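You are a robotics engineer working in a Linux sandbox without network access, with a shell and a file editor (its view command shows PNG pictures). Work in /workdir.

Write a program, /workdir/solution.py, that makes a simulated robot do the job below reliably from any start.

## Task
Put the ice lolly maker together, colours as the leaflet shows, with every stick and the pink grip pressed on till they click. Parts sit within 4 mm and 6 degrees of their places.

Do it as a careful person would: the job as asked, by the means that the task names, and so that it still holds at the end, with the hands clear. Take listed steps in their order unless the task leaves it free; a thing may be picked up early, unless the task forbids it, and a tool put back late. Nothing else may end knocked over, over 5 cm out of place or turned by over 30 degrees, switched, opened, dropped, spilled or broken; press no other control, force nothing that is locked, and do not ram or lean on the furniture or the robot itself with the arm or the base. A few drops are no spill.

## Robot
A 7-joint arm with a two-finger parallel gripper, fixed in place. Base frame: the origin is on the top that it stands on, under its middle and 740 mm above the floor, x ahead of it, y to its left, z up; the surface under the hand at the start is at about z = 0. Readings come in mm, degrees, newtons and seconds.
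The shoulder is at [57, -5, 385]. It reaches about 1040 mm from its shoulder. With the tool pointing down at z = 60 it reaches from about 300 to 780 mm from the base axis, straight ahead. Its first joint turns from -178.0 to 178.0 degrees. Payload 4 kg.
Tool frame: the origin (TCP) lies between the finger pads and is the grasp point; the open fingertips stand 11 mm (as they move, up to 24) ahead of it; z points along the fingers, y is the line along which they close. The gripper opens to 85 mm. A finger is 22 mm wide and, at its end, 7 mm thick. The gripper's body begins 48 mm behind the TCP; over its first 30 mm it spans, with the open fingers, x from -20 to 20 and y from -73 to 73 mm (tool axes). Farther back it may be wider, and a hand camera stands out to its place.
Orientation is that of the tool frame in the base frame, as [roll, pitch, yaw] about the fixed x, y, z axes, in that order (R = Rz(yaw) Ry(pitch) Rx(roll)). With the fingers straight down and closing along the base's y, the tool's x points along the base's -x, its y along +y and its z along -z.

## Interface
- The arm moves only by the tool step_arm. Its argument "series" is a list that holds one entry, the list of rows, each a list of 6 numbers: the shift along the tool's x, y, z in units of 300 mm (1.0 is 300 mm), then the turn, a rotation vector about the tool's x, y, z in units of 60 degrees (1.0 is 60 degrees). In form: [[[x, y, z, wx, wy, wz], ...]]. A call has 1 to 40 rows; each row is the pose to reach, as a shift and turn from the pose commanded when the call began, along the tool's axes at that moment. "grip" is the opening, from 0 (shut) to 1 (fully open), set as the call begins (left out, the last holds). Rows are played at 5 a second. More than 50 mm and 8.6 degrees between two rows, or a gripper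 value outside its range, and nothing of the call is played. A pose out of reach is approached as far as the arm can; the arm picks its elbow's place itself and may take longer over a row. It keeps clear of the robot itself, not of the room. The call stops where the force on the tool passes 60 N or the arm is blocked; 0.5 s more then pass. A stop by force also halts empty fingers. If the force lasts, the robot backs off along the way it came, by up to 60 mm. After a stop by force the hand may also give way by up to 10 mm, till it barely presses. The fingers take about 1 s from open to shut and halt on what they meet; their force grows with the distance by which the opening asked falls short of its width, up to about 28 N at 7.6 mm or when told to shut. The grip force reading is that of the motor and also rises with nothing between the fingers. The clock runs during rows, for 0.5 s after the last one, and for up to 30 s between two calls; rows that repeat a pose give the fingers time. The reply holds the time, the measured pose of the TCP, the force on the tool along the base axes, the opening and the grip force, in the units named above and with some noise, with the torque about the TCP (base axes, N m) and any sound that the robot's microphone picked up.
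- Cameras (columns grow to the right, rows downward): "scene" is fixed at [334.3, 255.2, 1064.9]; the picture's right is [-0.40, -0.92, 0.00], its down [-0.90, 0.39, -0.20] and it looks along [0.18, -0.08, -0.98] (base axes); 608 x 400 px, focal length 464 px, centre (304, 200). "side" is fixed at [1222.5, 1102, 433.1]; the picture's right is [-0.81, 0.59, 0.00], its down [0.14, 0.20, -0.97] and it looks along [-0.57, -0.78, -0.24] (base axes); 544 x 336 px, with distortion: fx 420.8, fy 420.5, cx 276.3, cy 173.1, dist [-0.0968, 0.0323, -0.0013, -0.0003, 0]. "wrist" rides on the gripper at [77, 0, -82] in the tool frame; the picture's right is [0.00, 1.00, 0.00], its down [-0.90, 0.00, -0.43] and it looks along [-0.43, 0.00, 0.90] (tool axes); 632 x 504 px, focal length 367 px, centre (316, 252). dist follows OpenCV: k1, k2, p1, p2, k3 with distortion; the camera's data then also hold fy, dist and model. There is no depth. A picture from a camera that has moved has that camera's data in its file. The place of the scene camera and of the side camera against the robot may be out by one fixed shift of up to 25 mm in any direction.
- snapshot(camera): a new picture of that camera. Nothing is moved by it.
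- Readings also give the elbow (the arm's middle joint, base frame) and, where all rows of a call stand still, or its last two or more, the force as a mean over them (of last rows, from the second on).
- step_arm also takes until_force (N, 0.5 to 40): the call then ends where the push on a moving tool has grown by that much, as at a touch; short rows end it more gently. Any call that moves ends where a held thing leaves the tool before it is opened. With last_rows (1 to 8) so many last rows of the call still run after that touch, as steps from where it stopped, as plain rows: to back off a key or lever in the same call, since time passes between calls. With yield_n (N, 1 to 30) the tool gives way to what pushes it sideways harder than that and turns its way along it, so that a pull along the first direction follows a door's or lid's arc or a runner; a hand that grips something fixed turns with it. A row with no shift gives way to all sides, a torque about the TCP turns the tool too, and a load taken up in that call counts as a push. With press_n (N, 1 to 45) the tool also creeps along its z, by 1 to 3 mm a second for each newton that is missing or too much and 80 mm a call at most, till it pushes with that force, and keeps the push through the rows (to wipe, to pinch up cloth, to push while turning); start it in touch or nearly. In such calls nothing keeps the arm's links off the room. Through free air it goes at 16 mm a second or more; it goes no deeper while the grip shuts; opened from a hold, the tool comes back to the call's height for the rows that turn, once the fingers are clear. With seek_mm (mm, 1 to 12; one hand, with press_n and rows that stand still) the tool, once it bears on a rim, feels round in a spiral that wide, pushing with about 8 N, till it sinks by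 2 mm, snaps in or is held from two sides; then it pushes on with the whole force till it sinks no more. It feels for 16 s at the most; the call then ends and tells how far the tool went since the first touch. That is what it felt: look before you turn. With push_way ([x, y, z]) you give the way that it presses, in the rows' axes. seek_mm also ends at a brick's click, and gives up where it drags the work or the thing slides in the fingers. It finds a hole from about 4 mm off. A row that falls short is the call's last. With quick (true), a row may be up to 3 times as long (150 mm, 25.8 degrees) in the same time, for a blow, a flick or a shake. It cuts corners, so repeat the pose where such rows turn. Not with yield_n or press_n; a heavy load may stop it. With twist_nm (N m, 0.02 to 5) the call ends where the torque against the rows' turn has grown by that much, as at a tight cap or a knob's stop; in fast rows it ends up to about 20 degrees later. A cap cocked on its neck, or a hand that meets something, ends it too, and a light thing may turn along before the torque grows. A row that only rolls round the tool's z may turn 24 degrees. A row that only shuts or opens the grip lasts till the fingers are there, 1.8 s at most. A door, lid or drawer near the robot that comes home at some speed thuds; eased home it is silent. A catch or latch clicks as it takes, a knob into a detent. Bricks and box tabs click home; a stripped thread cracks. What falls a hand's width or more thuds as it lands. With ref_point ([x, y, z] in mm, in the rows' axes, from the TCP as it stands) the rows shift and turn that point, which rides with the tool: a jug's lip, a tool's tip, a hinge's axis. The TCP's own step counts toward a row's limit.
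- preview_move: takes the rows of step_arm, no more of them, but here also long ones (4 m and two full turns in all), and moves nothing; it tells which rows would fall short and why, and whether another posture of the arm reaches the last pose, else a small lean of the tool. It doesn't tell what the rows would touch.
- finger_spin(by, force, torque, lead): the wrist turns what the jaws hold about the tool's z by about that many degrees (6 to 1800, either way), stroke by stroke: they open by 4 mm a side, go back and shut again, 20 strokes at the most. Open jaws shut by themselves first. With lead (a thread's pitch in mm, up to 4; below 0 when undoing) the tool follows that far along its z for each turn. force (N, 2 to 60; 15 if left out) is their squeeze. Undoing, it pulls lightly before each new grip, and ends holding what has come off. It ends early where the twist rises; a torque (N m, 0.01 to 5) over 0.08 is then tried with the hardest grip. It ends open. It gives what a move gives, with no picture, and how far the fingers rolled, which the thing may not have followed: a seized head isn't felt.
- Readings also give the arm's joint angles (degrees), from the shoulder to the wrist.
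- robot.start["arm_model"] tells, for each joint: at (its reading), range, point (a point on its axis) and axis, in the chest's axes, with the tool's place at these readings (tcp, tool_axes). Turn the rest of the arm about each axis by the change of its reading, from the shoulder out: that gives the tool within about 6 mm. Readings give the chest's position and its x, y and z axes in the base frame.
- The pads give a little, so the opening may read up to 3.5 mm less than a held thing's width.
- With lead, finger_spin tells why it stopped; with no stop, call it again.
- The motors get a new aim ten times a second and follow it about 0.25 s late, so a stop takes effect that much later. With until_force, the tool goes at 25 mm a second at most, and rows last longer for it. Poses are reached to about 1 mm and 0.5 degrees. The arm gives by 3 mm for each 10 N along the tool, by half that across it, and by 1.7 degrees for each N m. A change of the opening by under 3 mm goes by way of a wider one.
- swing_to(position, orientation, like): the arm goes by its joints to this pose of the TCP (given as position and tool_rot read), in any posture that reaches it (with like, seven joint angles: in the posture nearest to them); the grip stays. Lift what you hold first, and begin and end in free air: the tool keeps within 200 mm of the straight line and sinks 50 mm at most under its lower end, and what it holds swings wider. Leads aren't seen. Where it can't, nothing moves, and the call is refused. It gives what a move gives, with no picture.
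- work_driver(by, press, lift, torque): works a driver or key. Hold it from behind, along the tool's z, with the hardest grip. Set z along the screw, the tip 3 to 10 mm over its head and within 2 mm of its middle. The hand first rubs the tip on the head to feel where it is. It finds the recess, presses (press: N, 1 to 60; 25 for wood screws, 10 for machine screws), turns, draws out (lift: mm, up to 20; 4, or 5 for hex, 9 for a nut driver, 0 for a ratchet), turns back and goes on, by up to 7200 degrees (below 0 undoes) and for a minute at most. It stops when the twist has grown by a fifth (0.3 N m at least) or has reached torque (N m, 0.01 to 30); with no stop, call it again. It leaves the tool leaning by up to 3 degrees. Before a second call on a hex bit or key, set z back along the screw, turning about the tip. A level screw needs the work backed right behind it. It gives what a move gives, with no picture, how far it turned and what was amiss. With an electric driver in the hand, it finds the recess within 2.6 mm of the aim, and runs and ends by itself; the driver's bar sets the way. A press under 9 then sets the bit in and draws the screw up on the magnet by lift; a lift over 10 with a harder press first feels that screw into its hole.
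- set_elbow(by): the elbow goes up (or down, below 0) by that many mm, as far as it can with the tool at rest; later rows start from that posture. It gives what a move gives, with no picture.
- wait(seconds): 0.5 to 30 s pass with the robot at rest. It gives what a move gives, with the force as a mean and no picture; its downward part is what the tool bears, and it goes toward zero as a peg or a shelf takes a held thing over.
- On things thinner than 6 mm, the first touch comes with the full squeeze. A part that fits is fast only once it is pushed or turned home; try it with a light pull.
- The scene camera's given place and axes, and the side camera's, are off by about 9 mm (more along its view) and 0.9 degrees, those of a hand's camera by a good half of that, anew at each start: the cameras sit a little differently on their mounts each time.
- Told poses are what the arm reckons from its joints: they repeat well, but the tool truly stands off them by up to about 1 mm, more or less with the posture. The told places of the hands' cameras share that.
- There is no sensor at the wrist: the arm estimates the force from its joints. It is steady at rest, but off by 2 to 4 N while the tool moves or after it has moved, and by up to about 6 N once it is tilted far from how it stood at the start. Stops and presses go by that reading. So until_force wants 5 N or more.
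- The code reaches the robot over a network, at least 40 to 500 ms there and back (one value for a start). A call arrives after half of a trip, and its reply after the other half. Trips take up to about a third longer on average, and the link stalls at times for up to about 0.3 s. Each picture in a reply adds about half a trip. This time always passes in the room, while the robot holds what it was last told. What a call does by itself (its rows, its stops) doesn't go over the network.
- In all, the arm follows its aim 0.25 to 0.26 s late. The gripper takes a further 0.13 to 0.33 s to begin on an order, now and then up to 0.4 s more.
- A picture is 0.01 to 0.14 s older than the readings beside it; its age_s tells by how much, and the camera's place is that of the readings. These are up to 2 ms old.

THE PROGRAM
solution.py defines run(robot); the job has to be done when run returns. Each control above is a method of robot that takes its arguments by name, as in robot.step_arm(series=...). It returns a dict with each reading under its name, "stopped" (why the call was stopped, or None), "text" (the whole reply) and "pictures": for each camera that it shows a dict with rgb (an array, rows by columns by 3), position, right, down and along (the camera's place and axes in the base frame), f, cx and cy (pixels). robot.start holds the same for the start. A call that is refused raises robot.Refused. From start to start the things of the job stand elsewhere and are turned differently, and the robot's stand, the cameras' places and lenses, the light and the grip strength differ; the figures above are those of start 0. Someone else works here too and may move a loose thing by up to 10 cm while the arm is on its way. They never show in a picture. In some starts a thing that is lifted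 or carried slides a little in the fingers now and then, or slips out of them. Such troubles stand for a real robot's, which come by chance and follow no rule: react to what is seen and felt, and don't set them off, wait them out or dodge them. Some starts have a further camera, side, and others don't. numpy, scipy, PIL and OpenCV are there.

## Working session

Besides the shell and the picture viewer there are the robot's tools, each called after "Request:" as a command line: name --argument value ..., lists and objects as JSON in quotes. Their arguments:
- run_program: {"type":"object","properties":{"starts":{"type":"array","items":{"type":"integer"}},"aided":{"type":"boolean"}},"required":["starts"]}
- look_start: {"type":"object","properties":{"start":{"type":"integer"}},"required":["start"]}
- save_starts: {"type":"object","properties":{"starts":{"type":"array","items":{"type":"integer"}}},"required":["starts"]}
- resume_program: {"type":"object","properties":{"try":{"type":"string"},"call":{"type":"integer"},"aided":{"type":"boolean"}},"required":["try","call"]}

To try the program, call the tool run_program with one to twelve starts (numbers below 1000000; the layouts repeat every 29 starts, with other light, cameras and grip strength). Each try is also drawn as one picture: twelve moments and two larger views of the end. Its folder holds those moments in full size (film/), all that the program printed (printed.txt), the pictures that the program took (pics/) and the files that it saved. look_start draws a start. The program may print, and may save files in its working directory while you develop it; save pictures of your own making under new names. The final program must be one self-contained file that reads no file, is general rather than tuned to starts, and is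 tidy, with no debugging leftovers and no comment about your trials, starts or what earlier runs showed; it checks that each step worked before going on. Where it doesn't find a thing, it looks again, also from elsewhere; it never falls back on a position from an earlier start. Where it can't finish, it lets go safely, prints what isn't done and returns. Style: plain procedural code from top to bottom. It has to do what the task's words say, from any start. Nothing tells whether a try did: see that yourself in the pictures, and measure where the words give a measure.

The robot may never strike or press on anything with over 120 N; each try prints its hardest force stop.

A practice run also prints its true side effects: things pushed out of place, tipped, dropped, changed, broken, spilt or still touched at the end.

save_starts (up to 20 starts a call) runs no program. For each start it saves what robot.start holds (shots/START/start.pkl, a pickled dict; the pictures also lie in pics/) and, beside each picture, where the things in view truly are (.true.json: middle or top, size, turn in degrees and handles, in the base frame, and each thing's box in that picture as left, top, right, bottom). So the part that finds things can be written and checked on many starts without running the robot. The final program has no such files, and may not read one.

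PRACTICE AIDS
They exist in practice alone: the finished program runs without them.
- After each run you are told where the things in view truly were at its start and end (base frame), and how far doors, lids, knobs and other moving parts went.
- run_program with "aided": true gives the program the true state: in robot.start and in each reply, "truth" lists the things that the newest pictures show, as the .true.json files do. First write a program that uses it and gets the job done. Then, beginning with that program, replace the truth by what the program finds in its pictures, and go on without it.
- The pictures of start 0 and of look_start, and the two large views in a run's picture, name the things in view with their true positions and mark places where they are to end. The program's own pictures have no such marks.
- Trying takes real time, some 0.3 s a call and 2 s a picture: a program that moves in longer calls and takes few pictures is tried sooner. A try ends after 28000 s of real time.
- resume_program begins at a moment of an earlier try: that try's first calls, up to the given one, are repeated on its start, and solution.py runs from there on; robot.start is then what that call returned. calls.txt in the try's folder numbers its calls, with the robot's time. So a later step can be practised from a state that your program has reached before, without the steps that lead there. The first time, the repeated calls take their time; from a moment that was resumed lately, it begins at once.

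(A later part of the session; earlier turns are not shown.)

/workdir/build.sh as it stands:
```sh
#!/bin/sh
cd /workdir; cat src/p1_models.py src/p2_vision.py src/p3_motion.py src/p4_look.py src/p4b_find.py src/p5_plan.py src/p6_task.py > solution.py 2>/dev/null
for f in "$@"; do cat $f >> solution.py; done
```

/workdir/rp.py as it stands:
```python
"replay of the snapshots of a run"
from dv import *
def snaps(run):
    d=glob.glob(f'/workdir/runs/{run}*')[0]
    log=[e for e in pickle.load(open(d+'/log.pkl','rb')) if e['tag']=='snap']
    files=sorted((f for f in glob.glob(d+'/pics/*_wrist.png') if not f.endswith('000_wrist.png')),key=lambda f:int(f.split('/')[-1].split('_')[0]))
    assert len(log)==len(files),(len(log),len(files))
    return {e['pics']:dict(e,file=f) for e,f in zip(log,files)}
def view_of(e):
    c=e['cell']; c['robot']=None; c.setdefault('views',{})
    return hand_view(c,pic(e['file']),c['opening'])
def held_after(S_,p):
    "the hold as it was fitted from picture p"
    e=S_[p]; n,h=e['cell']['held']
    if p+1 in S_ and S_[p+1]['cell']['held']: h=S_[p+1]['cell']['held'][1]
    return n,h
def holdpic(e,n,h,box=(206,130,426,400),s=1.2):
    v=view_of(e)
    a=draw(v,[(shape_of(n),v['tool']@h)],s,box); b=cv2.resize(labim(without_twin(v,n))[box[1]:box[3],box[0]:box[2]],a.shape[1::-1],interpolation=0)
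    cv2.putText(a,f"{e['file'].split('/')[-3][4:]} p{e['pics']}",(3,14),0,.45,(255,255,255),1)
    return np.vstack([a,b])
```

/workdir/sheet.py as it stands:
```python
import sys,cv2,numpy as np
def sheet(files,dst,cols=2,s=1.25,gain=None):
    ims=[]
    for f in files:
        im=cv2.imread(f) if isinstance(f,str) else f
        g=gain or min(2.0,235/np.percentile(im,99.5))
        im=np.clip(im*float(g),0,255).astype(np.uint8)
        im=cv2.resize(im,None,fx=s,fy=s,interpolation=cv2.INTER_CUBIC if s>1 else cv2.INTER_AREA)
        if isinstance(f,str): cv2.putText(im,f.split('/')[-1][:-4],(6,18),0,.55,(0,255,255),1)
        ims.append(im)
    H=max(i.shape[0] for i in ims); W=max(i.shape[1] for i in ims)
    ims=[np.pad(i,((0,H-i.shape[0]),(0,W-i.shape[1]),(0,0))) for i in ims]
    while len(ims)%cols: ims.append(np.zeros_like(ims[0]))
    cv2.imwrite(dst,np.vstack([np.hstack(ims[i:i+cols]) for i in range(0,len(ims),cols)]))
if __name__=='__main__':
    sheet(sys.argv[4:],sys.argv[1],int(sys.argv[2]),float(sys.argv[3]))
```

```bash
cd /workdir && cat src/p2_vision.py; cat dbg.py; cat t_fall.py; cat t_plan.py; cat lg.sh
```

```text
# ---------------------------------------------------------------- pictures

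LABELS = ["other", "red", "orange", "yellow", "green", "blue", "purple", "pink", "pale",
          "grey", "white", "walnut", "oak", "hand", "twin"]
LABEL = {name: number for number, name in enumerate(LABELS)}
NEUTRAL, WOOD = ("grey", "white"), ("walnut", "oak")
PART_LABELS = np.array([0 < number <= LABEL["pale"] for number in range(len(LABELS))])


def label_colours(rgb):
    """The colour class of each pixel of a white-balanced picture."""
    hsv = cv2.cvtColor(cv2.GaussianBlur(rgb, (0, 0), 0.7), cv2.COLOR_RGB2HSV)
    hue, saturation, value = (hsv[..., 0] + 34) % 360 - 34, hsv[..., 1], hsv[..., 2]
    chroma = saturation * value
    oak = (hue > 31) & (hue < 48) & (saturation > 0.25) & (value > 40)
    light = np.percentile(value[oak], 70) if oak.mean() > 0.03 else 0.75 * np.percentile(value, 97)

    def hues(low, high, least):
        return (hue >= low) & (hue < high) & (saturation > least) & (chroma > 8)

    classes = {
        "walnut": hues(5, 40, 0.2) & (value < 0.75 * light),
        "oak": oak & (value > 0.6 * light),
        "grey": (saturation < 0.2) & (value > 0.35 * light),
        "white": (saturation < 0.09) & (value > 0.85 * light),
        "pale": hues(175, 206, 0.21) & (value > 0.4 * light),
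        "pink": hues(-34, -7, 0.25),
        "red": hues(-7, 11, 0.52) | hues(-7, 7, 0.33),
        "orange": hues(11, 31, 0.7) | hues(8, 31, 0.92) | hues(11, 27, 0.6) & (value > 0.35 * light)
        | hues(11, 10 + 22 * saturation, 0.38) & (value > 0.6 * light) | hues(9, 26, 0.28) & (value > 0.95 * light),
        "yellow": hues(31, 64, 0.7) | hues(42, 64, 0.33) & (value > 0.5 * light),
        "green": hues(66, 145, 0.26),
        "blue": hues(207, 238, 0.42) | hues(214, 247, 0.26),
        "purple": hues(249, 326, 0.25)}
    labels = np.zeros(rgb.shape[:2], np.uint8)
    for name, mask in classes.items():
        if PART_LABELS[LABEL[name]]:
            mask = cv2.morphologyEx(mask.astype(np.uint8), cv2.MORPH_OPEN, np.ones((3, 3), np.uint8)) > 0
        labels[mask] = LABEL[name]
    return labels


def told_camera(picture):
    pose = frame(picture["position"])
    axes = np.array([picture["right"], picture["down"], picture["along"]]).T
    pose[:3, :3] = Rotation.from_matrix(axes).as_matrix()
    return pose


def make_view(picture, gains=(1, 1, 1), mount_error=np.eye(4)):
    rgb = picture["rgb"].astype(np.float32) * np.asarray(gains, np.float32)
    told = told_camera(picture)
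    return dict(picture=picture, rgb=rgb, labels=label_colours(rgb), told=told, camera=told @ mount_error,
                focal=picture["f"], centre=np.array([picture["cx"], picture["cy"]]) - 0.5, poses={}, blockers=[])


def project(view, points):
    """The pixels and the depths of points."""
    local = (points - view["camera"][:3, 3]) @ view["camera"][:3, :3]
    depth = np.maximum(local[..., 2], 1)
    return local[..., :2] * (view["focal"] / depth)[..., None] + view["centre"], depth


def rays_of(view, pixels):
    return np.c_[(pixels - view["centre"]) / view["focal"], np.ones(len(pixels))] @ view["camera"][:3, :3].T


def unproject(view, pixels, z):
    """The points at height z that the pixels show."""
    rays, eye = rays_of(view, pixels), view["camera"][:3, 3]
    return eye + rays * ((z - eye[2]) / np.minimum(rays[:, 2], -0.02))[..., None]


def lookup(image, pixels, outside=0):
    column, row = np.rint(pixels[..., 0]).astype(int), np.rint(pixels[..., 1]).astype(int)
    within = (column >= 0) & (column < image.shape[1]) & (row >= 0) & (row < image.shape[0])
    return np.where(within, image[np.where(within, row, 0), np.where(within, column, 0)], outside)


def labels_at(view, pixels):
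    """The classes of the pixels; what lies outside the picture counts as hidden by the hand."""
    return lookup(view["labels"], pixels, LABEL["hand"])


def paint(view, solids, grow=0):
    """The mask of the convex solids in the picture."""
    mask = np.zeros(view["labels"].shape, np.uint8)
    for solid in solids:
        pixels, depth = project(view, solid)
        if depth.max() > 20:
            cv2.fillConvexPoly(mask, cv2.convexHull(np.clip(pixels, -3e4, 3e4).round().astype(np.int32)), 1)
    return (cv2.dilate(mask, np.ones((2 * grow + 1,) * 2, np.uint8)) if grow else mask) > 0


def cover_fingers(view, tool, opening):
    view["labels"][paint(view, [apply(tool, solid) for solid in finger_solids(opening)], 3)] = LABEL["hand"]


# ---------------------------------------------------------------- fitting outlines

def along_ring(view, ring, spacing):
    """Evenly spaced points of a closed line, with its direction there and their pixels."""
    following = np.roll(ring, -1, 0)
    lengths = norm(project(view, following)[0] - project(view, ring)[0], axis=1) + 1e-9
    ends = np.cumsum(lengths)
    marks = np.arange(spacing / 2, min(ends[-1], 4000), spacing)
    side = np.searchsorted(ends, marks)
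    ways = following[side] - ring[side]
    points = following[side] - ways * ((ends[side] - marks) / lengths[side])[:, None]
    return points, unit(ways)


def picture_normals(view, points, ways):
    """The pixels of points on a line and the line's normals there, to its right as the camera sees it."""
    pixels = project(view, points)[0]
    tangents = unit(project(view, points + 0.1 * ways)[0] - pixels)
    return pixels, np.c_[-tangents[:, 1], tangents[:, 0]]


def behind_itself(points, eye, shape, pose):
    """Which points of a shape its own solids hide from the eye."""
    start = spot(inv(pose), eye)
    rays, behind = apply(inv(pose), points) - start, np.zeros(len(points), bool)
    for planes in shape["planes"]:
        rates = rays @ planes[:, :3].T + 1e-9
        shares = -(planes[:, :3] @ start + planes[:, 3] + 0.15) / rates
        enter, leave = np.where(rates < 0, shares, 0).max(1), np.where(rates > 0, shares, 1).min(1)
        behind |= enter < np.minimum(leave, 1)
    return behind


def outline(view, shape, pose, blockers, spacing=4, creases=False):
    """Visible points of a shape's edges: place, pixel, outward normal and whether within its own colour."""
    eye = view["camera"][:3, 3]
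    hulls, found = [], [np.zeros((0, 8))]
    for solid in shape["solids"]:
        solid = apply(pose, solid)
        pixels, depth = project(view, solid)
        if depth.min() > 15:
            order = cv2.convexHull(pixels.astype(np.float32), clockwise=True, returnPoints=False).ravel()
            hulls.append((solid[order], pixels[order]))
    rings = [ring for ring, _ in hulls] + [apply(pose, ring) for ring in shape["creases"] if creases and hulls]
    for number, ring in enumerate(rings):
        points, ways = along_ring(view, ring, spacing)
        pixels, normals = picture_normals(view, points, ways)
        inner, on_hull = np.full(len(points), number >= len(hulls)), np.zeros(len(points), bool)
        for _, hull in hulls[:number] + hulls[number + 1:]:
            outward = unit(np.roll(hull, -1, 0) - hull)[:, ::-1] * [-1, 1]
            inner |= ((pixels + 2 * normals) @ outward.T <= (hull * outward).sum(1)).all(1)
            on_hull |= abs((pixels @ outward.T - (hull * outward).sum(1)).max(1)) < 1.5
        keep = ~inner
        if creases:
            keep[inner] = ~behind_itself(points[inner], eye, shape, pose) & ~on_hull[inner]
        found.append(np.c_[points, pixels, normals, inner][keep])
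    if shape["rims"] and (eye - pose[:3, 3]) @ pose[:3, 2] > 0:
        own = placed(pose, shape.get("boxes", []))
        for crease, rings in ((False, shape["rims"]), (True, shape["creases"] if creases else [])):
            for ring in rings:
                points, ways = along_ring(view, apply(pose, ring), spacing)
                pixels, normals = picture_normals(view, points, ways)
                sight = unit(eye - points)
                wall_seen = (np.cross(ways, pose[:3, 2]) * sight).sum(1) > 0.03
                keep = (sight @ pose[:3, 2] > 0.25) & ~hidden(points, eye, own)
                found.append(np.c_[points, pixels, normals, wall_seen | crease][keep])
    edge = np.vstack(found)
    for offset in (-3, 3):
        edge = edge[labels_at(view, edge[:, 3:5] + offset * edge[:, 5:7]) != LABEL["hand"]]
    edge[labels_at(view, edge[:, 3:5] + 3 * edge[:, 5:7]) == LABEL["twin"], 7] = 1
    edge = edge[creases | (edge[:, 7] == 0)]
    edge = edge[~hidden(edge[:, :3], eye, blockers + view["blockers"])]
    return edge[:, :3], edge[:, 3:5], edge[:, 5:7], edge[:, 7] > 0


def colour_border(view, pixels, normals, wanted, reach):
    """How far along each normal the wanted colours end, or NaN."""
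    steps = np.arange(-np.ceil(reach) - 1, np.ceil(reach) + 2)
    labels = labels_at(view, pixels[:, None] + steps[:, None] * normals[:, None])
    inside = np.isin(labels, wanted)
    ends = inside[:, :-1] & ~inside[:, 1:] & (labels[:, 1:] != LABEL["hand"])
    middles = steps[:-1] + 0.5
    nearest = np.argmin(np.where(ends, abs(middles), np.inf), 1)
    return np.where(ends.any(1), middles[nearest], np.nan)


def contrast(view, pixels, normals, reach):
    """Steps of half a pixel along each normal, and how much the picture changes there."""
    steps = np.arange(-reach - 1, reach + 1.1, 0.5)
    where = (pixels[:, None] + steps[:, None] * normals[:, None]).astype(np.float32)
    sideways = (normals[:, None, ::-1] * [1, -1]).astype(np.float32)
    profile = sum(cv2.remap(view["rgb"], where + k * sideways, None, cv2.INTER_CUBIC,
                            borderMode=cv2.BORDER_REPLICATE) for k in (-1, 0, 1)) / 3
    return steps[1:-1], norm(profile[:, 2:] - profile[:, :-2], axis=2)


def sharpest_edge(view, pixels, normals, reach):
    """How far along each normal the picture changes most, or NaN."""
    steps, change = contrast(view, pixels, normals, reach)
    steps, before, here, after = steps[1:-1], change[:, :-2], change[:, 1:-1], change[:, 2:]
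    merit = np.where((here >= before) & (here > after) & (here > 5), here / (1 + (steps / reach) ** 2), 0)
    pick = np.arange(len(pixels)), merit.argmax(1)
    fine = 0.25 * (before[pick] - after[pick]) / (before[pick] - 2 * here[pick] + after[pick] - 1e-6)
    return np.where(merit[pick] > 0, steps[pick[1]] + fine, np.nan)


def edge_errors(view, shape, pose, blockers, wanted, reach):
    """Edge points, their distances from the edges seen (pixels) and how these change as the points move."""
    fine = reach <= 3
    points, pixels, normals, crease = outline(view, shape, pose, blockers, 3 if fine else 5, fine)
    if not len(points):
        return points, np.zeros(0), points
    errors = colour_border(view, pixels, normals, wanted, reach)
    if fine:
        start = np.where(crease | np.isnan(errors), 0, errors / 2)
        errors = start + sharpest_edge(view, pixels + start[:, None] * normals, normals, 2)
    depth = project(view, points)[1]
    slopes = np.c_[normals * view["focal"], -(normals * (pixels - view["centre"])).sum(1)] / depth[:, None]
    seen = ~np.isnan(errors)
    return points[seen], errors[seen], slopes[seen] @ view["camera"][:3, :3].T


def twist_rows(points, slopes, pivot):
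    """How the edge errors change with a shift and a turn of the points along the pivot's axes."""
    axes = pivot[:3, :3]
    return np.c_[slopes @ axes, np.radians(np.cross(points - pivot[:3, 3], slopes) @ axes)]


def robust_step(rows, errors, scale, drift, spread):
    """The change that best explains the errors, held back by a prior that has drifted so far."""
    prior = np.diag(1 / np.square(spread))
    step = np.zeros(len(spread))
    for _ in range(4):
        weights = 0.3 / (scale ** 2 + (errors - rows @ step) ** 2)
        step = np.linalg.solve(rows.T * weights @ rows + prior, rows.T * weights @ errors - prior @ drift)
    return step


def fit_pose(views, name, pose, blockers, reaches, spread=(20, 20, 20, 25, 25, 25), pivot=None):
    """Moves a thing's model onto its edges in the views; spread is the prior along the pivot's axes."""
    shape, wanted = shape_of(name), [LABEL[colour_of(name)], LABEL["twin"]]
    pivot = pose @ frame(shape["core"]) if pivot is None else pivot
    moved = np.eye(4)
    for reach in reaches:
        now = pivot @ moved @ inv(pivot) @ pose
        parts = [edge_errors(view, shape, now, blockers, wanted, reach) for view in views]
        points, errors, slopes = (np.concatenate(column) for column in zip(*parts))
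        step = robust_step(twist_rows(points, slopes, pivot @ moved), errors, max(0.5, reach / 4),
                           twist(moved), spread)
        moved = moved @ frame(step[:3], step[3:])
    return pivot @ moved @ inv(pivot) @ pose


def agreement(view, name, pose, blockers):
    """The length of a part's outline that the view bears out, and the length that it speaks against."""
    own = LABEL[colour_of(name)]
    points, pixels, normals, _ = outline(view, shape_of(name), pose, blockers)
    if not len(points):
        return np.zeros(2)
    lengths = 4 * project(view, points)[1] / view["focal"]
    match = ~np.isnan(colour_border(view, pixels, normals, [own, LABEL["twin"]], 2))
    inner = labels_at(view, pixels - 2 * normals)
    covered = PART_LABELS[inner] & (inner != own)
    return np.array([lengths[match & (inner != LABEL["twin"])].sum(), lengths[~match & ~covered].sum()])


def sharpness(view, name, pose, blockers):
    """How many points of a part's edges lie on edges of the picture, and how many there are; inner ones count half."""
    points, pixels, normals, inner = outline(view, shape_of(name), pose, blockers, 3, True)
    if not len(points):
        return np.zeros(2)
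    steps, change = contrast(view, pixels, normals, 5)
    on, off = change[:, abs(steps) <= 1].max(1), np.percentile(change, 40, axis=1)
    support = np.clip((on - off - 1.5) / (0.4 * change.max(1) + 2), 0, 1)
    within = labels_at(view, pixels - np.where(inner, 0, 4)[:, None] * normals)
    support[np.isin(within, [LABEL[colour] for colour in WOOD + ("pale",) if colour != colour_of(name)])] *= 0.5
    return np.array([support, np.ones(len(points))]) @ np.where(inner, 0.5, 1)


def without_twin(view, name):
    """The view with the other part of the same colour marked as such."""
    for other, pose in view["poses"].items():
        if other != name and colour_of(other) == colour_of(name):
            twin = paint(view, [apply(pose, solid) for solid in shape_of(other)["solids"]], 2)
            twin &= view["labels"] == LABEL[colour_of(name)]
            return dict(view, labels=np.where(twin, np.uint8(LABEL["twin"]), view["labels"]),
                        blockers=placed(pose, shape_of(other)["boxes"]))
    return view


# ---- development only
import pickle as _pk, time as _time, traceback as _tb
_CZ = dict(stick=-6.5, mould=40, grip=28, deck=13)
_S = dict(truth={}, t=0, calls=0, pics=0, log=[], cell=None, swings=[], cpu=0)
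_LOG = open("log.txt", "w")
def _say(*a):
    print(f"[{_S['t']:5.0f} c{_S['calls']} p{_S['pics']}]", *a, file=_LOG, flush=True)
def _tn(n): return {'pale deck': 'pale blue deck plate', 'pink grip': 'pink carrying grip'}.get(n, n.replace(' ', ' lolly '))
def _err(name, pose):
    t = _S['truth'].get(_tn(name))
    if not t: return ''
    c = t.get('centre')
    return f"err {np.round(spot(pose, (0, 0, _CZ[kind_of(name)])) - c, 1).tolist()} dtilt {tilt(pose) - t.get('tilt', 0):.1f}" if c is not None else ''
class _Robot:
    def __init__(self, robot):
        self._r = robot; self.start = robot.start; self.Refused = robot.Refused
    def __getattr__(self, name):
        f = getattr(self._r, name)
        def call(**kw):
            try: r = f(**kw)
            except self.Refused as e:
                _say('   REFUSED', name, np.round(_S.get('q', 0)).tolist(), np.round(kw.get('like', 0)).tolist(), str(e)[:40]); raise
            _S['calls'] += 1
            if name == 'swing_to':
                dq = abs(np.array(r['joint angles']) - _S.get('q', r['joint angles'])).max(); off = abs(np.array(r['joint angles']) - kw['like']).max()
                _S['swings'].append((_S['calls'], dq, r['t'] - _S['t'], _time.process_time() - _S['cpu'], off))
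            _S['cpu'] = _time.process_time(); _S['q'] = r.get('joint angles', _S.get('q', self.start['joint angles']))
            _S['t'] = r.get('t', _S['t']); _S['pics'] += len(r.get('pictures') or {})
            if r.get('truth'):
                tr = r['truth']
                _S['truth'] = {x['name']: x for x in tr} if isinstance(tr, list) else tr
            heard = [l for l in r['text'].splitlines() if l.startswith('heard')]
            if kw.get('seek_mm'): _say('   SEEK', [l for l in r['text'].splitlines() if 'first touch' in l])
            if r.get('stopped') or heard or 'out of reach' in r['text']:
                _say('   !', name, str(r.get('stopped'))[:90], heard, 'OOR' * ('out of reach' in r['text']), r.get('wrist_force'))
            return r
        return call
def _wrap(fn, after=None, before=None):
    f = globals()[fn]
    def g(*a, **k):
        if before: before(*a, **k)
        try:
            r = f(*a, **k)
        except Trouble as e:
            _say(' TROUBLE in', fn, e); raise
        if after: after(r, *a, **k)
        return r
    globals()[fn] = g
def _desc(cell, name, pl):
    H = pl['firm']; T = cell['poses'][name] @ pl['hand']
    return f"{name} tilt {tilt(cell['poses'][name]):.0f} w{pl['width']:.1f} lean {180 - tilt(H):.0f} skew {norm(twist(inv(H) @ pl['hand'])[3:]):.0f} world {180 - tilt(T):.0f} gap {pl['gap']:.0f} cost {pl['cost']:.1f} slide {norm(pl['way_out'][3, :2]):.0f} {'STAGE' * ('stages' in pl)}"
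def _dump(cell, tag):
    keep = {k: v for k, v in cell.items() if k not in ('robot', 'views', 'overview')}
    _S['log'].append(dict(tag=tag, pics=_S['pics'], calls=_S['calls'], truth=_S['truth'], cell=_pk.loads(_pk.dumps(keep))))
_wrap('pick', before=lambda c, n, p: (_say('PICK', _desc(c, n, p)), _dump(c, 'pick ' + n)))
def _b_hold(c, g=()): _S['h0'] = c['held'][1] if c['held'] else None
def _a_hold(v, c, g=()):
    n, h = c['held']
    _say('  hold', n, f"op {c['opening']:.1f} merit {_S['merit']:.2f}", np.round(twist(frame((0, 0, -14)) @ h @ inv(_S['h0']) @ frame((0, 0, 14))), 1).tolist(), agreement(without_twin(v, n), n, v['tool'] @ h, obstacles(c)).round().tolist(), _err(n, v['tool'] @ h))
_wrap('refit', lambda r, *a, **k: _S.update(merit=r[1]))
_wrap('measure_hold', _a_hold, _b_hold)
def _b_up(c, n, v): _S['p0'] = c['poses'][n]
_wrap('follow', lambda r, c, n, v: _say('  follow', n, r, np.round(apart(c['poses'][n], _S['p0'], shape_of(n)['core']), 1).tolist(), len(c['views'][n]), agreement(without_twin(v, n), n, c['poses'][n], obstacles(c, [n])).round().tolist(), _err(n, c['poses'][n])), _b_up)
def _b_go(c): _S['n'] = c['held'][0]; _say('  release', 'force', c['force'].tolist())
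def _a_go(r, c):
    n = _S['n']; b = seat_of(n)[0]
    _say('  rest', n, f"tilt {tilt(c['poses'][n]):.0f}", np.round(apart(c['poses'][n], place_of(c, n), shape_of(n)['core']), 1).tolist() if b in c['seated'] else '', len(c['views'].get(n, [])), _err(n, c['poses'][n]))
_wrap('let_go', _a_go, _b_go)
_wrap('insert', before=lambda c, p: _say(' insert', f"{p['cost']:.1f}"))
_wrap('set_down', before=lambda c, p: _say(' set_down', f"{p['cost']:.1f} tilt {tilt(p['goal']):.0f}", np.round(spot(inv(c['board']), p['goal'][:3, 3])).tolist()))
_wrap('search', lambda r, c, n: _say(' found', n, f"tilt {tilt(c['poses'][n]):.0f}", _err(n, c['poses'][n])), lambda c, n: _say(' SEARCH', n))
_wrap('examine', lambda r, c, n, p, v: _say('  examine', n, r, _err(n, c['poses'][n]) if r else ''))
_wrap('take_stock', lambda r, c: _say('stock; missing', [n for n in STEPS if n not in c['poses']], twist(c['mount_error']).round(1).tolist()))
_wrap('snapshot', lambda r, c: _dump(c, 'snap'))
_wrap('press_home', before=lambda c, n: _say(' PRESS', n, np.round(off_place(c, n), 1).tolist()))
_wrap('settle', lambda r, c, *n: n and _say(' SEATED', *n))
_wrap('showing', lambda r, c, v, n: r[1] > 0.3 * r[0] and _say(' showing', n, r))
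_wrap('relocate', before=lambda c: _say(' RELOCATE'))
for _f in ('travel', 'deliver', 'plan_pick'): _wrap(_f)
_run = run
def run(robot):
    t0 = _time.time()
    try:
        _run(_Robot(robot))
    except Exception:
        _say(_tb.format_exc()); print(_tb.format_exc()[-600:])
    _say('END real', round(_time.time() - t0), 'cpu', round(_time.process_time()))
    print('t', _S['t'], 'real', round(_time.time() - t0), 'cpu', round(_time.process_time()))
    _pk.dump(_S['log'], open('log.pkl', 'wb')); np.save('swings.npy', np.array(_S['swings']))
"t_fall.py kind n seed: can a part that lies anywhere on the board be taken?"
from topview import *
import time
kind,N,seed=sys.argv[1],int(sys.argv[2]),int(sys.argv[3])
rng=np.random.default_rng(seed); ims=[]; res=[]
for k in range(N):
    s=int(rng.integers(29)); name=(rng.choice(list(PLAN))+' '+kind) if kind!='grip' else 'pink grip'
    cell,views=planned(s,name); cell['overview']=views; cell['seated']={STAND,*STEPS[:STEPS.index(name)]}; cell['held']=None
    shape=shape_of(name); cell['poses'].pop(name,None)
    while True:
        turn=RESTS[kind][rng.integers(len(RESTS[kind])-2,len(RESTS[kind]))] if kind!='grip' else (90,0,0)
        if kind=='stick' and rng.random()<.7: turn=RESTS[kind][0]
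        rest=frame(turn=turn)@frame(np.negative(shape['core'])); rest[2,3]-=apply(rest,np.vstack(shape['solids']))[:,2].min()
        p=spot(cell['board'],(rng.uniform(-330,400),rng.uniform(-200,130),0)); p[2]=floor_under(cell,p)
        P=shifted(about('z',rng.uniform(0,360))@rest,p); sk=apply(P,shape['skin'])
        L=spot(inv(cell['board']),p)
        if abs(L[0])<118 and -131<L[1]<21 or abs(L[0]-217)<78 and abs(L[1]-10)<98 or abs(L[0]+192)<58 and abs(L[1]-10)<115: continue
        if clearance(sk,0,obstacles(cell))>-0.5: break
    cell['poses'][name]=P; t=time.process_time()
    try: who,plan=plan_pick(cell,name); r='self' if who==name else 'other'
    except Trouble: r='FAIL'; cell['poses'][name]=P
    res.append(r)
    if r!='self':
        print(s,name,r,L.round(),round(time.process_time()-t),'s',flush=True); ims.append(top(cell,p,120,1.1,text=f'{s} {name} {r}'))
        pickle.dump((s,name,P),open(f'v/fall_{kind}_{seed}_{k}.pkl','wb'))
print(kind,{r:res.count(r) for r in set(res)})
if ims: tile(ims[:15],5,f'v/fall_{kind}.png')
from dv import *
import time
def describe(pl,pose):
    H=pl['firm']; T=pose@pl['hand']
    lean=np.degrees(np.arccos(-H[2,2]))*np.sign(H[2,0]+1e-9)
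    return f"w{pl['width']:.1f} lean {lean:4.0f} skew {norm(twist(inv(H)@pl['hand'])[3:]):.0f} world {180-tilt(T):3.0f} gap {pl['gap']:.0f} cost {pl['cost']:.1f} slide {norm(pl['way_out'][3,:2]):.0f}"
def load(s):
    cell,views,scene=load_survey(s); cell['poses'].update(pickle.load(open(f'surveys2/{s}_poses.pkl','rb')))
    cell['tried']=[]; cell['overview']=views+[make_view(scene,cell['scene_gains'],cell['scene_error'])]
    return cell
def run(s):
    cell=load(s)
    out=[]; t=time.time()
    for name in STEPS:
        pose=cell['poses'][name]; t1=time.time()
        G=fit_for_seat(cell,name,2)
        pl=best_of(taking(cell,name,pose,G,2)) if len(G['cost']) else None
        if pl is None or pl['cost']>12 or VERBOSE:
            opts=good_stages(cell,name,G,2)
            st=plan_staging(cell,name,opts,2)
            txt='NONE'
            if st:
                put=best_of(staging(cell,name,chosen(st,None) if 0 else {k:np.array([v]) for k,v in st.items() if k!='stages'},opts,2))
                txt=describe(st,pose)+f" -> tilt {tilt(put['goal']):.0f} ({put['cost']:.1f})"
            out.append(f"{s:2d} {name:13s} {tilt(pose):3.0f} "+(f"direct {pl['cost']:.1f} " if pl else '')+f"st {len(opts)} {min([o[0] for o in opts],default=0):.1f} | "+txt+f' {time.time()-t1:.0f}s')
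        cell['poses'][name]=place_of(cell,name); cell['seated'].add(name)
    return '\n'.join(out)
VERBOSE=False
if __name__=='__main__':
    from multiprocessing import Pool
    for k in HOLDS: print(k,len(grasps_of('x '+k)['cost']))
    with Pool(2) as p:
        for r in p.imap(run,[int(a) for a in sys.argv[1:]] or range(29)): print(r.rstrip(),flush=True)
#!/bin/sh
# lg.sh run from to : compact log between two sim times
awk -v a=${2:-0} -v b=${3:-99999} '{t=substr($0,2,5)+0} t>=a && t<=b' runs/$1/log.txt | grep -v "TROUBLE in \(insert\|deliver\|pick\)\|release force" | sed 's/; the commanded pos[a-z ]*//; s/the force on the tool changed by as much as was asked/FORCE/; s/\.0\([],]\)/\1/g; s/, /,/g; s/  */ /g' | cut -c1-170
```

```bash
cd /workdir && export OMP_NUM_THREADS=1 OPENBLAS_NUM_THREADS=1 && ./build.sh && time python t_plan.py 2>&1 | grep -v '^$' | cut -c1-150 | tail -70; cat topview.py dv.py
```

```text
 5 green stick   102 st 14 0.0 | w12.4 lean -104 skew 26 world  25 gap 18 cost 11.0 slide 28 -> tilt 102 (4.7) 4s
 6 red stick     103 st 4 0.0 | NONE 5s
 6 orange stick  102 st 4 0.0 | NONE 3s
 7 orange stick  102 st 4 0.0 | NONE 4s
 7 green stick   102 st 15 0.0 | w12.4 lean  112 skew 26 world  28 gap 18 cost 12.0 slide 0 -> tilt 102 (4.6) 4s
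 8 orange stick  102 direct 14.7 st 26 0.0 | w24.3 lean   80 skew 0 world  22 gap 18 cost 3.2 slide 0 -> tilt 0 (1.5) 4s
 8 yellow stick  102 st 25 0.0 | w24.3 lean  -88 skew 0 world  14 gap 18 cost 4.5 slide 0 -> tilt 0 (2.0) 3s
 8 green stick    89 st 26 0.0 | w12.4 lean  -88 skew 12 world  17 gap 18 cost 7.7 slide 0 -> tilt 102 (2.9) 4s
 8 blue stick    110 st 26 0.0 | w10.0 lean   90 skew 0 world  22 gap 18 cost 7.5 slide 0 -> tilt 110 (2.0) 4s
 9 red stick     103 st 5 0.0 | NONE 3s
 9 orange stick  103 st 5 0.0 | NONE 5s
 9 yellow stick  102 st 5 0.0 | NONE 5s
 9 green stick   103 st 15 0.0 | w12.4 lean   80 skew 0 world  23 gap 18 cost 7.3 slide 28 -> tilt 102 (4.8) 3s
10 red stick     103 st 23 0.0 | w12.4 lean  -96 skew 12 world  14 gap 18 cost 7.7 slide 0 -> tilt 102 (3.2) 4s
10 green stick   102 st 15 0.0 | w12.4 lean -112 skew 26 world  27 gap 18 cost 9.3 slide 0 -> tilt 102 (2.8) 4s
10 purple stick  102 st 16 0.0 | w12.4 lean -104 skew 0 world   3 gap 18 cost 6.5 slide 0 -> tilt 102 (2.8) 3s
11 yellow stick  105 st 4 0.0 | w24.3 lean  -80 skew 0 world  25 gap 18 cost 3.9 slide 0 -> tilt 0 (1.5) 3s
11 green stick   102 st 14 0.0 | w12.4 lean -144 skew 0 world  42 gap 18 cost 8.3 slide 12 -> tilt 102 (5.0) 3s
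12 red stick     133 st 5 0.0 | NONE 4s
12 orange stick  102 st 5 0.0 | NONE 6s
12 yellow stick  103 st 5 0.0 | w24.3 lean  -80 skew 12 world  24 gap 18 cost 5.6 slide 0 -> tilt 0 (1.5) 5s
12 blue stick    110 st 15 0.0 | w12.0 lean  -64 skew 0 world  46 gap 18 cost 3.1 slide 0 -> tilt 0 (0.8) 3s
13 red stick     102 st 24 0.0 | w12.4 lean  -80 skew 12 world  25 gap 18 cost 7.9 slide 0 -> tilt 102 (3.4) 6s
13 orange stick  103 st 14 0.0 | w12.4 lean   80 skew 0 world  23 gap 18 cost 6.1 slide 0 -> tilt 102 (3.4) 3s
13 blue stick     88 st 15 0.0 | w12.4 lean -120 skew 0 world  32 gap 18 cost 4.9 slide 0 -> tilt 102 (2.8) 4s
14 orange stick  103 st 6 0.0 | NONE 4s
14 yellow stick  133 st 16 0.0 | w24.3 lean   88 skew 0 world  45 gap 18 cost 7.2 slide 0 -> tilt 102 (5.0) 3s
14 blue stick    103 st 16 0.0 | w12.4 lean -120 skew 0 world  18 gap 18 cost 4.8 slide 0 -> tilt 102 (2.8) 3s
14 purple stick  133 st 16 0.0 | w12.4 lean  120 skew 0 world  13 gap 18 cost 4.9 slide 0 -> tilt 102 (2.9) 3s
15 red stick     103 direct 17.8 st 5 0.0 | NONE 6s
15 orange stick  102 st 5 0.0 | w24.3 lean   72 skew 0 world  30 gap 9 cost 12.5 slide 12 -> tilt 0 (4.7) 5s
15 yellow stick  103 st 5 0.0 | NONE 5s
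15 blue stick    102 st 16 0.0 | w12.4 lean  -72 skew 12 world  32 gap 18 cost 12.1 slide 48 -> tilt 102 (4.9) 5s
16 red stick     103 st 6 0.0 | NONE 5s
16 orange stick  103 st 6 0.0 | NONE 3s
16 blue stick    110 st 16 0.0 | w12.0 lean  -64 skew 0 world  46 gap 18 cost 4.0 slide 0 -> tilt 0 (0.8) 3s
16 purple stick   89 st 16 0.0 | w12.4 lean   72 skew 12 world  21 gap 18 cost 10.9 slide 0 -> tilt 102 (4.9) 4s
17 blue mould      0 st 16 5.4 | w27.7 lean  -48 skew 0 world  48 gap 18 cost 6.9 slide 0 -> tilt 0 (5.8) 2s
17 red stick     103 st 24 0.2 | w52.0 lean -112 skew 0 world   9 gap 18 cost 7.0 slide 0 -> tilt 102 (4.2) 2s
17 yellow stick  103 st 15 0.0 | w12.4 lean  120 skew 0 world  17 gap 18 cost 6.2 slide 0 -> tilt 102 (4.2) 3s
17 purple stick  102 st 16 0.0 | w12.4 lean -120 skew 0 world  18 gap 18 cost 4.8 slide 28 -> tilt 102 (2.8) 3s
18 red stick     102 st 23 0.0 | w12.4 lean -120 skew 0 world  18 gap 18 cost 6.0 slide 0 -> tilt 102 (4.0) 3s
18 orange stick  133 st 21 0.0 | w52.0 lean  120 skew 0 world  13 gap 18 cost 6.2 slide 0 -> tilt 102 (4.0) 2s
18 yellow stick  102 st 15 0.0 | w12.4 lean -112 skew 12 world  19 gap 18 cost 8.7 slide 0 -> tilt 102 (4.0) 3s
19 red stick     102 st 23 0.0 | w12.4 lean -120 skew 0 world  18 gap 18 cost 5.2 slide 0 -> tilt 102 (3.2) 3s
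19 yellow stick  103 st 14 0.0 | w12.4 lean  104 skew 0 world   5 gap 18 cost 6.6 slide 0 -> tilt 102 (3.5) 2s
19 green stick   133 st 22 0.0 | w10.0 lean   90 skew 26 world  37 gap 18 cost 13.7 slide 0 -> tilt 110 (3.0) 4s
20 red stick     133 st 6 0.0 | w24.3 lean  -80 skew 12 world  54 gap 18 cost 7.2 slide 0 -> tilt 0 (1.5) 5s
20 yellow stick  133 st 6 0.0 | NONE 5s
20 green stick   102 st 16 0.0 | w12.4 lean -128 skew 0 world  26 gap 18 cost 7.0 slide 0 -> tilt 102 (4.9) 3s
20 blue stick    110 st 16 0.0 | w12.0 lean   80 skew 26 world  40 gap 18 cost 8.7 slide 0 -> tilt 0 (1.9) 5s
20 purple stick  103 st 16 0.0 | w12.4 lean -120 skew 0 world  17 gap 18 cost 6.8 slide 0 -> tilt 102 (4.8) 4s
21 red stick     102 st 4 0.0 | NONE 5s
21 purple stick  103 direct 15.7 st 16 0.0 | w24.3 lean  -80 skew 12 world  24 gap 18 cost 5.6 slide 12 -> tilt 0 (1.5) 5s
22 blue stick    103 st 16 0.0 | w12.4 lean   80 skew 0 world  24 gap 18 cost 6.1 slide 28 -> tilt 102 (2.9) 3s
24 red stick     102 st 4 0.0 | NONE 3s
24 green stick   103 st 16 0.0 | w12.4 lean  104 skew 12 world  17 gap 18 cost 9.9 slide 0 -> tilt 102 (4.8) 5s
24 blue stick    102 st 16 0.0 | w12.4 lean -120 skew 12 world  21 gap 18 cost 10.1 slide 0 -> tilt 102 (4.8) 4s
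25 red stick     102 st 3 0.0 | NONE 5s
25 blue stick    102 st 16 0.0 | w12.4 lean  104 skew 26 world  26 gap 18 cost 11.0 slide 0 -> tilt 102 (4.8) 5s
25 purple stick  102 st 16 0.0 | w12.4 lean   88 skew 0 world  14 gap 18 cost 7.3 slide 0 -> tilt 102 (4.8) 3s
26 red stick     102 st 4 0.0 | NONE 5s
27 red stick     102 st 25 0.0 | w10.0 lean   90 skew 0 world  49 gap 18 cost 10.0 slide 0 -> tilt 110 (3.2) 4s
27 orange stick  103 st 15 0.0 | w10.0 lean   90 skew 0 world  56 gap 18 cost 12.8 slide 0 -> tilt 110 (2.5) 5s
27 yellow stick  103 st 25 0.0 | w10.0 lean   90 skew 0 world  73 gap 18 cost 9.6 slide 0 -> tilt 110 (2.0) 4s
27 purple stick  103 st 16 0.0 | w12.4 lean -104 skew 0 world   1 gap 18 cost 7.0 slide 0 -> tilt 102 (4.5) 3s
28 yellow stick  102 st 16 0.0 | w12.4 lean -104 skew 0 world   2 gap 18 cost 7.8 slide 0 -> tilt 102 (3.2) 2s
28 green stick   133 st 16 0.0 | w12.4 lean  120 skew 0 world  13 gap 18 cost 4.8 slide 0 -> tilt 102 (2.8) 3s
28 blue stick    102 st 16 0.0 | w12.4 lean -120 skew 0 world  18 gap 18 cost 4.8 slide 0 -> tilt 102 (2.8) 3s
28 purple stick  102 st 16 0.0 | w12.4 lean  120 skew 0 world  18 gap 18 cost 4.8 slide 0 -> tilt 102 (2.8) 3s
from dv import *
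COL=dict(red=(0,0,255),orange=(0,140,255),yellow=(0,220,220),green=(0,180,0),blue=(255,60,0),purple=(200,0,140),pink=(200,130,255),pale=(255,220,120),white=(230,230,230))
def top(cell,centre,half=130,s=1.5,hand=None,opening=40,text=''):
    B=inv(cell['board']); c=spot(B,centre); n=int(2*half*s); im=np.full((n,n,3),(90,150,170),np.uint8)
    def px(P): 
        P=apply(B,P); return np.c_[(P[:,0]-c[0]+half)*s,(c[1]+half-P[:,1])*s].round().astype(np.int32)
    def fill(P,col,edge=True):
        h=cv2.convexHull(px(P)); cv2.fillConvexPoly(im,h,col)
        if edge: cv2.polylines(im,[h],True,(0,0,0),1)
    for i,b in enumerate(placed(cell['board'],BOARD)): fill(corners(b),(30,60,100) if i==0 else (140,140,140))
    for b in placed(cell['leaflet'],LEAFLET)[:1]: fill(corners(b),(250,250,250))
    for b in ROBOT_FOOT: fill(corners(b),(60,60,60))
    for nme,P in cell['poses'].items():
        for b in placed(P,shape_of(nme)['boxes']): fill(corners(b),COL[colour_of(nme)])
    if hand is not None:
        for sol in finger_solids(opening): cv2.polylines(im,[cv2.convexHull(px(apply(hand,sol)))],True,(255,255,255),1)
    d=unit((spot(B,SHOULDER)-c)[:2])*[1,-1]; cv2.arrowedLine(im,(30,n-30),(int(30+25*d[0]),int(n-30+25*d[1])),(255,255,255),2)
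    cv2.putText(im,text+f' r{norm((centre-SHOULDER)[:2]):.0f}',(3,14),0,0.5,(255,255,255),1)
    return im
def tile(ims,cols,f='v/a.png'):
    while len(ims)%cols: ims.append(0*ims[0])
    cv2.imwrite(f,np.vstack([np.hstack([np.pad(i,((0,3),(0,3),(0,0))) for i in ims[k:k+cols]]) for k in range(0,len(ims),cols)]))
def planned(s,name):
    cell,views,scene=load_survey(s); cell['poses'].update(pickle.load(open(f'surveys2/{s}_poses.pkl','rb')))
    for n in STEPS[:STEPS.index(name)]:
        base,seat=seat_of(n); cell['poses'][n]=cell['poses'][base]@seat
    return cell,views
if __name__=='__main__':
    ims=[]
    for a in sys.argv[1:]:
        s,c=a.split(':'); name=c+' stick' if ' ' not in c else c
        cell,_=planned(int(s),name); P=cell['poses'][name]
        ims.append(top(cell,P[:3,3],110,1.3,text=f'{s} {name} {tilt(P):.0f}'))
    tile(ims,4)
"offline helpers for the solution"
import sys,json,glob,importlib,pickle; sys.path.insert(0,'/workdir')
from solution import *
import solution as S
from sheet import sheet
np.set_printoptions(suppress=True,precision=2,linewidth=200)
def pic(f):
    j=json.load(open(f[:-4]+'.json')); j={k:np.array(v) if isinstance(v,list) else v for k,v in j.items()}; j['rgb']=cv2.imread(f)[:,:,::-1].copy(); return j
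PAL=np.array([(0,0,0),(0,0,255),(0,140,255),(0,255,255),(0,200,0),(255,60,0),(200,0,140),(200,130,255),(255,230,130),(120,120,120),(255,255,255),(20,45,80),(90,150,170),(60,60,0),(128,0,128)],np.uint8)
def labim(v): return PAL[v['labels']]
def bgr(v,g=1.5): return np.ascontiguousarray(np.clip(v['rgb'][:,:,::-1]*g,0,255).astype(np.uint8))
def draw(v,items,s=1.25,box=None,g=1.5,blockers=()):
    im=bgr(v,g); x0,y0,x1,y1=box or (0,0,im.shape[1],im.shape[0])
    im=cv2.resize(im[y0:y1,x0:x1],None,fx=s,fy=s,interpolation=cv2.INTER_CUBIC)
    for sh,T in items:
        P,px,n,cr=outline(v,sh,T,list(blockers),3,True)
        for q in px: cv2.circle(im,(int((q[0]+.5-x0)*s*16-8),int((q[1]+.5-y0)*s*16-8)),10,(255,255,0),-1,cv2.LINE_AA,4)
    return im
a=np.radians(25.5); MOUNT=frame((77,0.3,-81.6)); MOUNT[:3,:3]=np.array([[0,1,0],[-np.cos(a),0,-np.sin(a)],[-np.sin(a),0,np.cos(a)]]).T

class FakeRobot:
    class Refused(Exception): pass
def load_survey(s):
    d=pickle.load(open(f'/workdir/surveys2/{s}.pkl','rb'))
    cell=d['cell']; cell['robot']=None; cell.update(seated={STAND},tried=[],views={},last_seen={})
    views=[hand_view(cell,v['picture'],v['opening']) for v in d['views']]
    return cell,views,d['scene']
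def show_part(views,name,pose,f='v/a.png',half=70,s=2,centre=None):
    ims=[]
    for v in views:
        c=centre if centre is not None else spot(pose,shape_of(name)['core'])
        px,d=project(v,np.array([c])); x,y=px[0].round().astype(int)
        if not(0<x<632 and 0<y<504): continue
        x0=int(np.clip(x-half,0,632-2*half)); y0=int(np.clip(y-half,0,504-2*half)); box=(x0,y0,x0+2*half,y0+2*half)
        a=draw(v,[(shape_of(name),pose)],s,box); b=cv2.resize(labim(v)[y0:y0+2*half,x0:x0+2*half],None,fx=s,fy=s,interpolation=0)
        ims.append(np.vstack([a,b]))
    im=np.hstack(ims)
    if f: cv2.imwrite(f,im)
    return im
def vcat(ims,f='v/a.png'):
    w=max(i.shape[1] for i in ims); cv2.imwrite(f,np.vstack([np.pad(i,((0,4),(0,w-i.shape[1]),(0,0))) for i in ims]))
real	5m8.907s
user	9m49.899s
sys	0m12.640s
```

```bash
cd /workdir && cat t_plan3.py | head -50; cat stats.py | head -40; ls runs | tail -15; cat falls.py
```

```text
from dv import *
def leans(G): return (np.degrees(np.arccos(-G['hand'][:,2,2]))*np.sign(G['hand'][:,2,0]+1e-9)).round()
def rng(G,w):
    m=(G['width']==w)&np.isfinite(G['cost']); L=leans(G)
    return ' '.join(f'{int(l)}:{G["cost"][m&(L==l)].min():.0f}' for l in np.unique(L[m]) if abs(l)>=32)
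cell,views,scene=load_survey(0)
pose=cell['board']@frame((-100,-280,14.3))@about('z',90)@about('x',102); cell2=dict(cell,poses={})
G=grasps_of('red stick')
print('all',rng(G,24.3))
print('shut',rng(dict(G,cost=G['cost']+path_cost(cell2,'red stick',G,pose,0,[[0,0,0]],2)),24.3))
P=taking(cell2,'red stick',pose,G,2); print('free',rng(P,24.3))
print(min(apply(pose,so)[:,2].min() for so in SHAPES['stick']['solids']), [apply(pose,so)[:,2].min() for so in SHAPES['stick']['solids']])
L=leans(G)
for l in (-56,):
  for i in np.flatnonzero((L==l)&(G['width']==24.3)):
    H=G['hand'][i]; b=hand_balls(24.3); p=apply(pose@H,b[:,:3]); z=p[:,2]-b[:,3]; tip=spot(H,(0,0,fingertip(24.3)))
    if (pose@H)[2,2]<-.3: print(l,tip,G['cost'][i].round(1),z.min().round(1),b[z.argmin()])
i=[i for i in np.flatnonzero((L==-56)&(G['width']==24.3)) if (pose@G['hand'][i])[2,2]<-.3][1]
g=chosen(G,[i]); T=pose@g['hand'][0]
off=-T[:3,2]*np.array([0,8,18,30,48,70])[:,None]
print(path_cost(cell2,'red stick',g,pose,18,off,2),hand_room(g,pose,18,off,placed(pose,SHAPES['stick']['boxes'])))
paths=np.array([[shifted(T,off[-1]),T,shifted(T,35*UP),shifted(T,70*UP)]])
print(choose_postures(paths),arm_cost(cell2,paths,np.zeros(1))[0]); print(T)
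print(postures(T[None])[0,4].round())
"stats.py RUNPREFIX: error statistics from the logs"
import re,glob,sys,numpy as np
out={}
for f in sorted(glob.glob(f'runs/{sys.argv[1]}*/log.txt')):
    for l in open(f):
        m=re.search(r'p(\d+)\]\s+(hold|follow|rest|examine) (\w+ (\w+)) (.*)err \[(.*)\] dtilt (\S+)',l)
        if not m or 'False' in l: continue
        e=np.array([float(x) for x in m[6].split(',')]); out.setdefault((m[2],m[4]),[]).append((np.linalg.norm(e),abs(float(m[7])),f.split('/')[1][4:]+':p'+m[1]))
for k,v in sorted(out.items()):
    a=np.array([x[:2] for x in v]); w=sorted(v,reverse=True)[:int(sys.argv[2]) if len(sys.argv)>2 else 4]
    print(k,len(v),'med',np.median(a,0).round(1),'p90',np.percentile(a,90,axis=0).round(1),' '.join(f'{x[2][5:]}={x[0]:.0f}/{x[1]:.0f}' for x in w if x[0]>2.8))
014_start55
015_start0
016_start45
017_start45
018_start45
019_start61
019_start62
019_start64
019_start69
019_start71
019_start74
019_start76
019_start79
019_start80
019_start83
"falls.py RUNGLOB.. : where slipped parts were found (board frame)"
from rp import *
import re
for d in sorted(sum((glob.glob(f'runs/{a}*') for a in sys.argv[1:]),[])):
    try: txt=open(d+'/log.txt').read().splitlines(); log=pickle.load(open(d+'/log.pkl','rb'))
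    except Exception: continue
    prev=None
    for i,l in enumerate(txt):
        m=re.search(r'c(\d+) p(\d+)\]\s+found (\w+ \w+) tilt (\d+)',l)
        if m and any('left the tool' in x or 'slipped' in x for x in txt[max(0,i-8):i]):
            n=m.group(3); e=[e for e in log if e['calls']>=int(m.group(1)) and n in e['cell']['poses']]
            if not e: continue
            c=e[0]['cell']; P=c['poses'][n]; L=inv(c['board'])@P
            print(d[5:],n,'tilt',m.group(4),'xup',round(abs(L[2,0]),2),spot(L,shape_of(n)['core']).round().tolist(), l.split('err')[-1][:30])
```

```bash
cd /workdir && grep -H "stock; missing \['" runs/01[1-9]*/log.txt | cut -c1-140; for r in $(grep -l "stock; missing \['" runs/019*/log.txt); do echo $r; grep -A6 "SEARCH" $r | head -24 | cut -c1-160; done; cat rp.py
```

```text
runs/019_start62/log.txt:[   38 c14 p6] stock; missing ['blue stick'] [5.7, 1.9, 3.1, -0.1, -0.2, -0.0]
runs/019_start76/log.txt:[   39 c15 p6] stock; missing ['green stick'] [5.4, 3.5, 2.2, 0.3, 0.2, -0.4]
runs/019_start62/log.txt
[  270 c116 p24]  SEARCH green mould
[  277 c120 p26]   examine green mould True err [-0.1, 1.0, -0.5] dtilt 0.4
[  277 c120 p26]  found green mould tilt 84 err [-0.1, 1.0, -0.5] dtilt 0.4
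[  277 c120 p26] PICK purple stick tilt 103 w12.4 lean 120 skew 0 world 17 gap 18 cost 2.0 slide 28 STAGE
[  299 c124 p27]   follow purple stick False [0.0, 0.0] 3 [12.0, 200.0] err [0.6, 11.6, 1.3] dtilt 0.5
[  299 c124 p27]  TROUBLE in pick the purple stick isn't where it was
[  302 c125 p27] PICK purple mould tilt 0 w27.7 lean 0 skew 0 world 0 gap 18 cost 0.0 slide 0 STAGE
--
[  415 c171 p36]  SEARCH green mould
[  426 c177 p38]   examine green mould True err [0.1, 0.9, -0.4] dtilt -0.0
[  426 c177 p38]  found green mould tilt 84 err [0.1, 0.9, -0.4] dtilt -0.0
[  426 c177 p38]  TROUBLE in plan_pick there is no way to take the green mould
[  433 c178 p38]  SEARCH green mould
[  441 c182 p40]   examine green mould True err [0.0, 1.2, -0.7] dtilt 0.1
[  441 c182 p40]  found green mould tilt 84 err [0.0, 1.2, -0.7] dtilt 0.1
[  441 c182 p40]  TROUBLE in plan_pick there is no way to take the green mould
[  448 c183 p40]  SEARCH green mould
[  457 c187 p42]   examine green mould True err [0.2, 0.8, -0.4] dtilt -0.4
[  457 c187 p42]  found green mould tilt 84 err [0.2, 0.8, -0.4] dtilt -0.4
[  457 c187 p42]  TROUBLE in plan_pick there is no way to take the green mould
[  464 c188 p42]  SEARCH green mould
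[  474 c192 p44]   examine green mould True err [0.3, 0.9, -0.6] dtilt -0.8
[  474 c192 p44]  found green mould tilt 83 err [0.3, 0.9, -0.6] dtilt -0.8
[  474 c192 p44]  TROUBLE in plan_pick there is no way to take the green mould
runs/019_start76/log.txt
[  165 c73 p16]  SEARCH orange mould
[  171 c77 p18]   examine orange mould True err [0.2, -0.2, 0.1] dtilt -0.6
[  171 c77 p18]  found orange mould tilt 85 err [0.2, -0.2, 0.1] dtilt -0.6
[  171 c77 p18] PICK orange mould tilt 85 w50.1 lean 80 skew 0 world 5 gap 18 cost 8.3 slide 0 STAGE
[  178 c80 p19]   follow orange mould True [0.0, 0.0] 3 [216.0, 18.0] err [0.2, -0.2, 0.1] dtilt -0.6
[  191 c87 p20]   hold orange mould op 50.0 merit 0.92 [0.7, 0.1, 0.5, 0.3, -0.4, -0.3] [157.0, 7.0] err [-0.3, -0.7, -0.1] dtilt -0.3
[  191 c87 p20]  set_down 5.8 tilt 0 [40.0, -336.0, 2.0]
--
[  302 c140 p29]  SEARCH yellow mould
[  307 c144 p31]   examine yellow mould True err [-0.8, -0.3, 0.7] dtilt 0.4
[  307 c144 p31]  found yellow mould tilt 0 err [-0.8, -0.3, 0.7] dtilt 0.4
[  307 c144 p31]  SEATED yellow mould
[  307 c144 p31] PICK green mould tilt 0 w50.1 lean 8 skew 0 world 8 gap 18 cost 2.3 slide 0 
[  312 c147 p32]   follow green mould True [0.0, 0.0] 4 [122.0, 0.0] err [-0.6, -0.3, 0.5] dtilt 0.1
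[  325 c154 p33]   hold green mould op 50.0 merit 0.89 [1.6, 0.1, 0.4, -0.1, -0.4, 0.3] [98.0, 41.0] err [-0.5, -0.2, 0.6] dtilt 0.4
--
[  714 c352 p70]  SEARCH green stick
[  726 c358 p73]   examine green stick True err [-1.0, -0.2, -0.3] dtilt 0.1
[  726 c358 p73]  found green stick tilt 102 err [-1.0, -0.2, -0.3] dtilt 0.1
[  726 c358 p73] PICK green stick tilt 102 w24.3 lean 48 skew 0 world 54 gap 18 cost 4.6 slide 0 
[  739 c363 p74]   follow green stick True [0.2, 0.1] 3 [276.0, 6.0] err [-1.0, -0.1, -0.2] dtilt 0.2
[  752 c370 p75]   hold green stick op 23.9 merit 0.90 [0.5, -0.0, 0.1, -0.1, 0.5, -0.1] [176.0, 9.0] err [-0.3, 0.0, -0.7] dtilt 0.7
[  752 c370 p75]  insert 0.3
"replay of the snapshots of a run"
from dv import *
def snaps(run):
    d=glob.glob(f'/workdir/runs/{run}*')[0]
    log=[e for e in pickle.load(open(d+'/log.pkl','rb')) if e['tag']=='snap']
    files=sorted((f for f in glob.glob(d+'/pics/*_wrist.png') if not f.endswith('000_wrist.png')),key=lambda f:int(f.split('/')[-1].split('_')[0]))
    assert len(log)==len(files),(len(log),len(files))
    return {e['pics']:dict(e,file=f) for e,f in zip(log,files)}
def view_of(e):
    c=e['cell']; c['robot']=None; c.setdefault('views',{})
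    return hand_view(c,pic(e['file']),c['opening'])
def held_after(S_,p):
    "the hold as it was fitted from picture p"
    e=S_[p]; n,h=e['cell']['held']
    if p+1 in S_ and S_[p+1]['cell']['held']: h=S_[p+1]['cell']['held'][1]
    return n,h
def holdpic(e,n,h,box=(206,130,426,400),s=1.2):
    v=view_of(e)
    a=draw(v,[(shape_of(n),v['tool']@h)],s,box); b=cv2.resize(labim(without_twin(v,n))[box[1]:box[3],box[0]:box[2]],a.shape[1::-1],interpolation=0)
    cv2.putText(a,f"{e['file'].split('/')[-3][4:]} p{e['pics']}",(3,14),0,.45,(255,255,255),1)
    return np.vstack([a,b])
```

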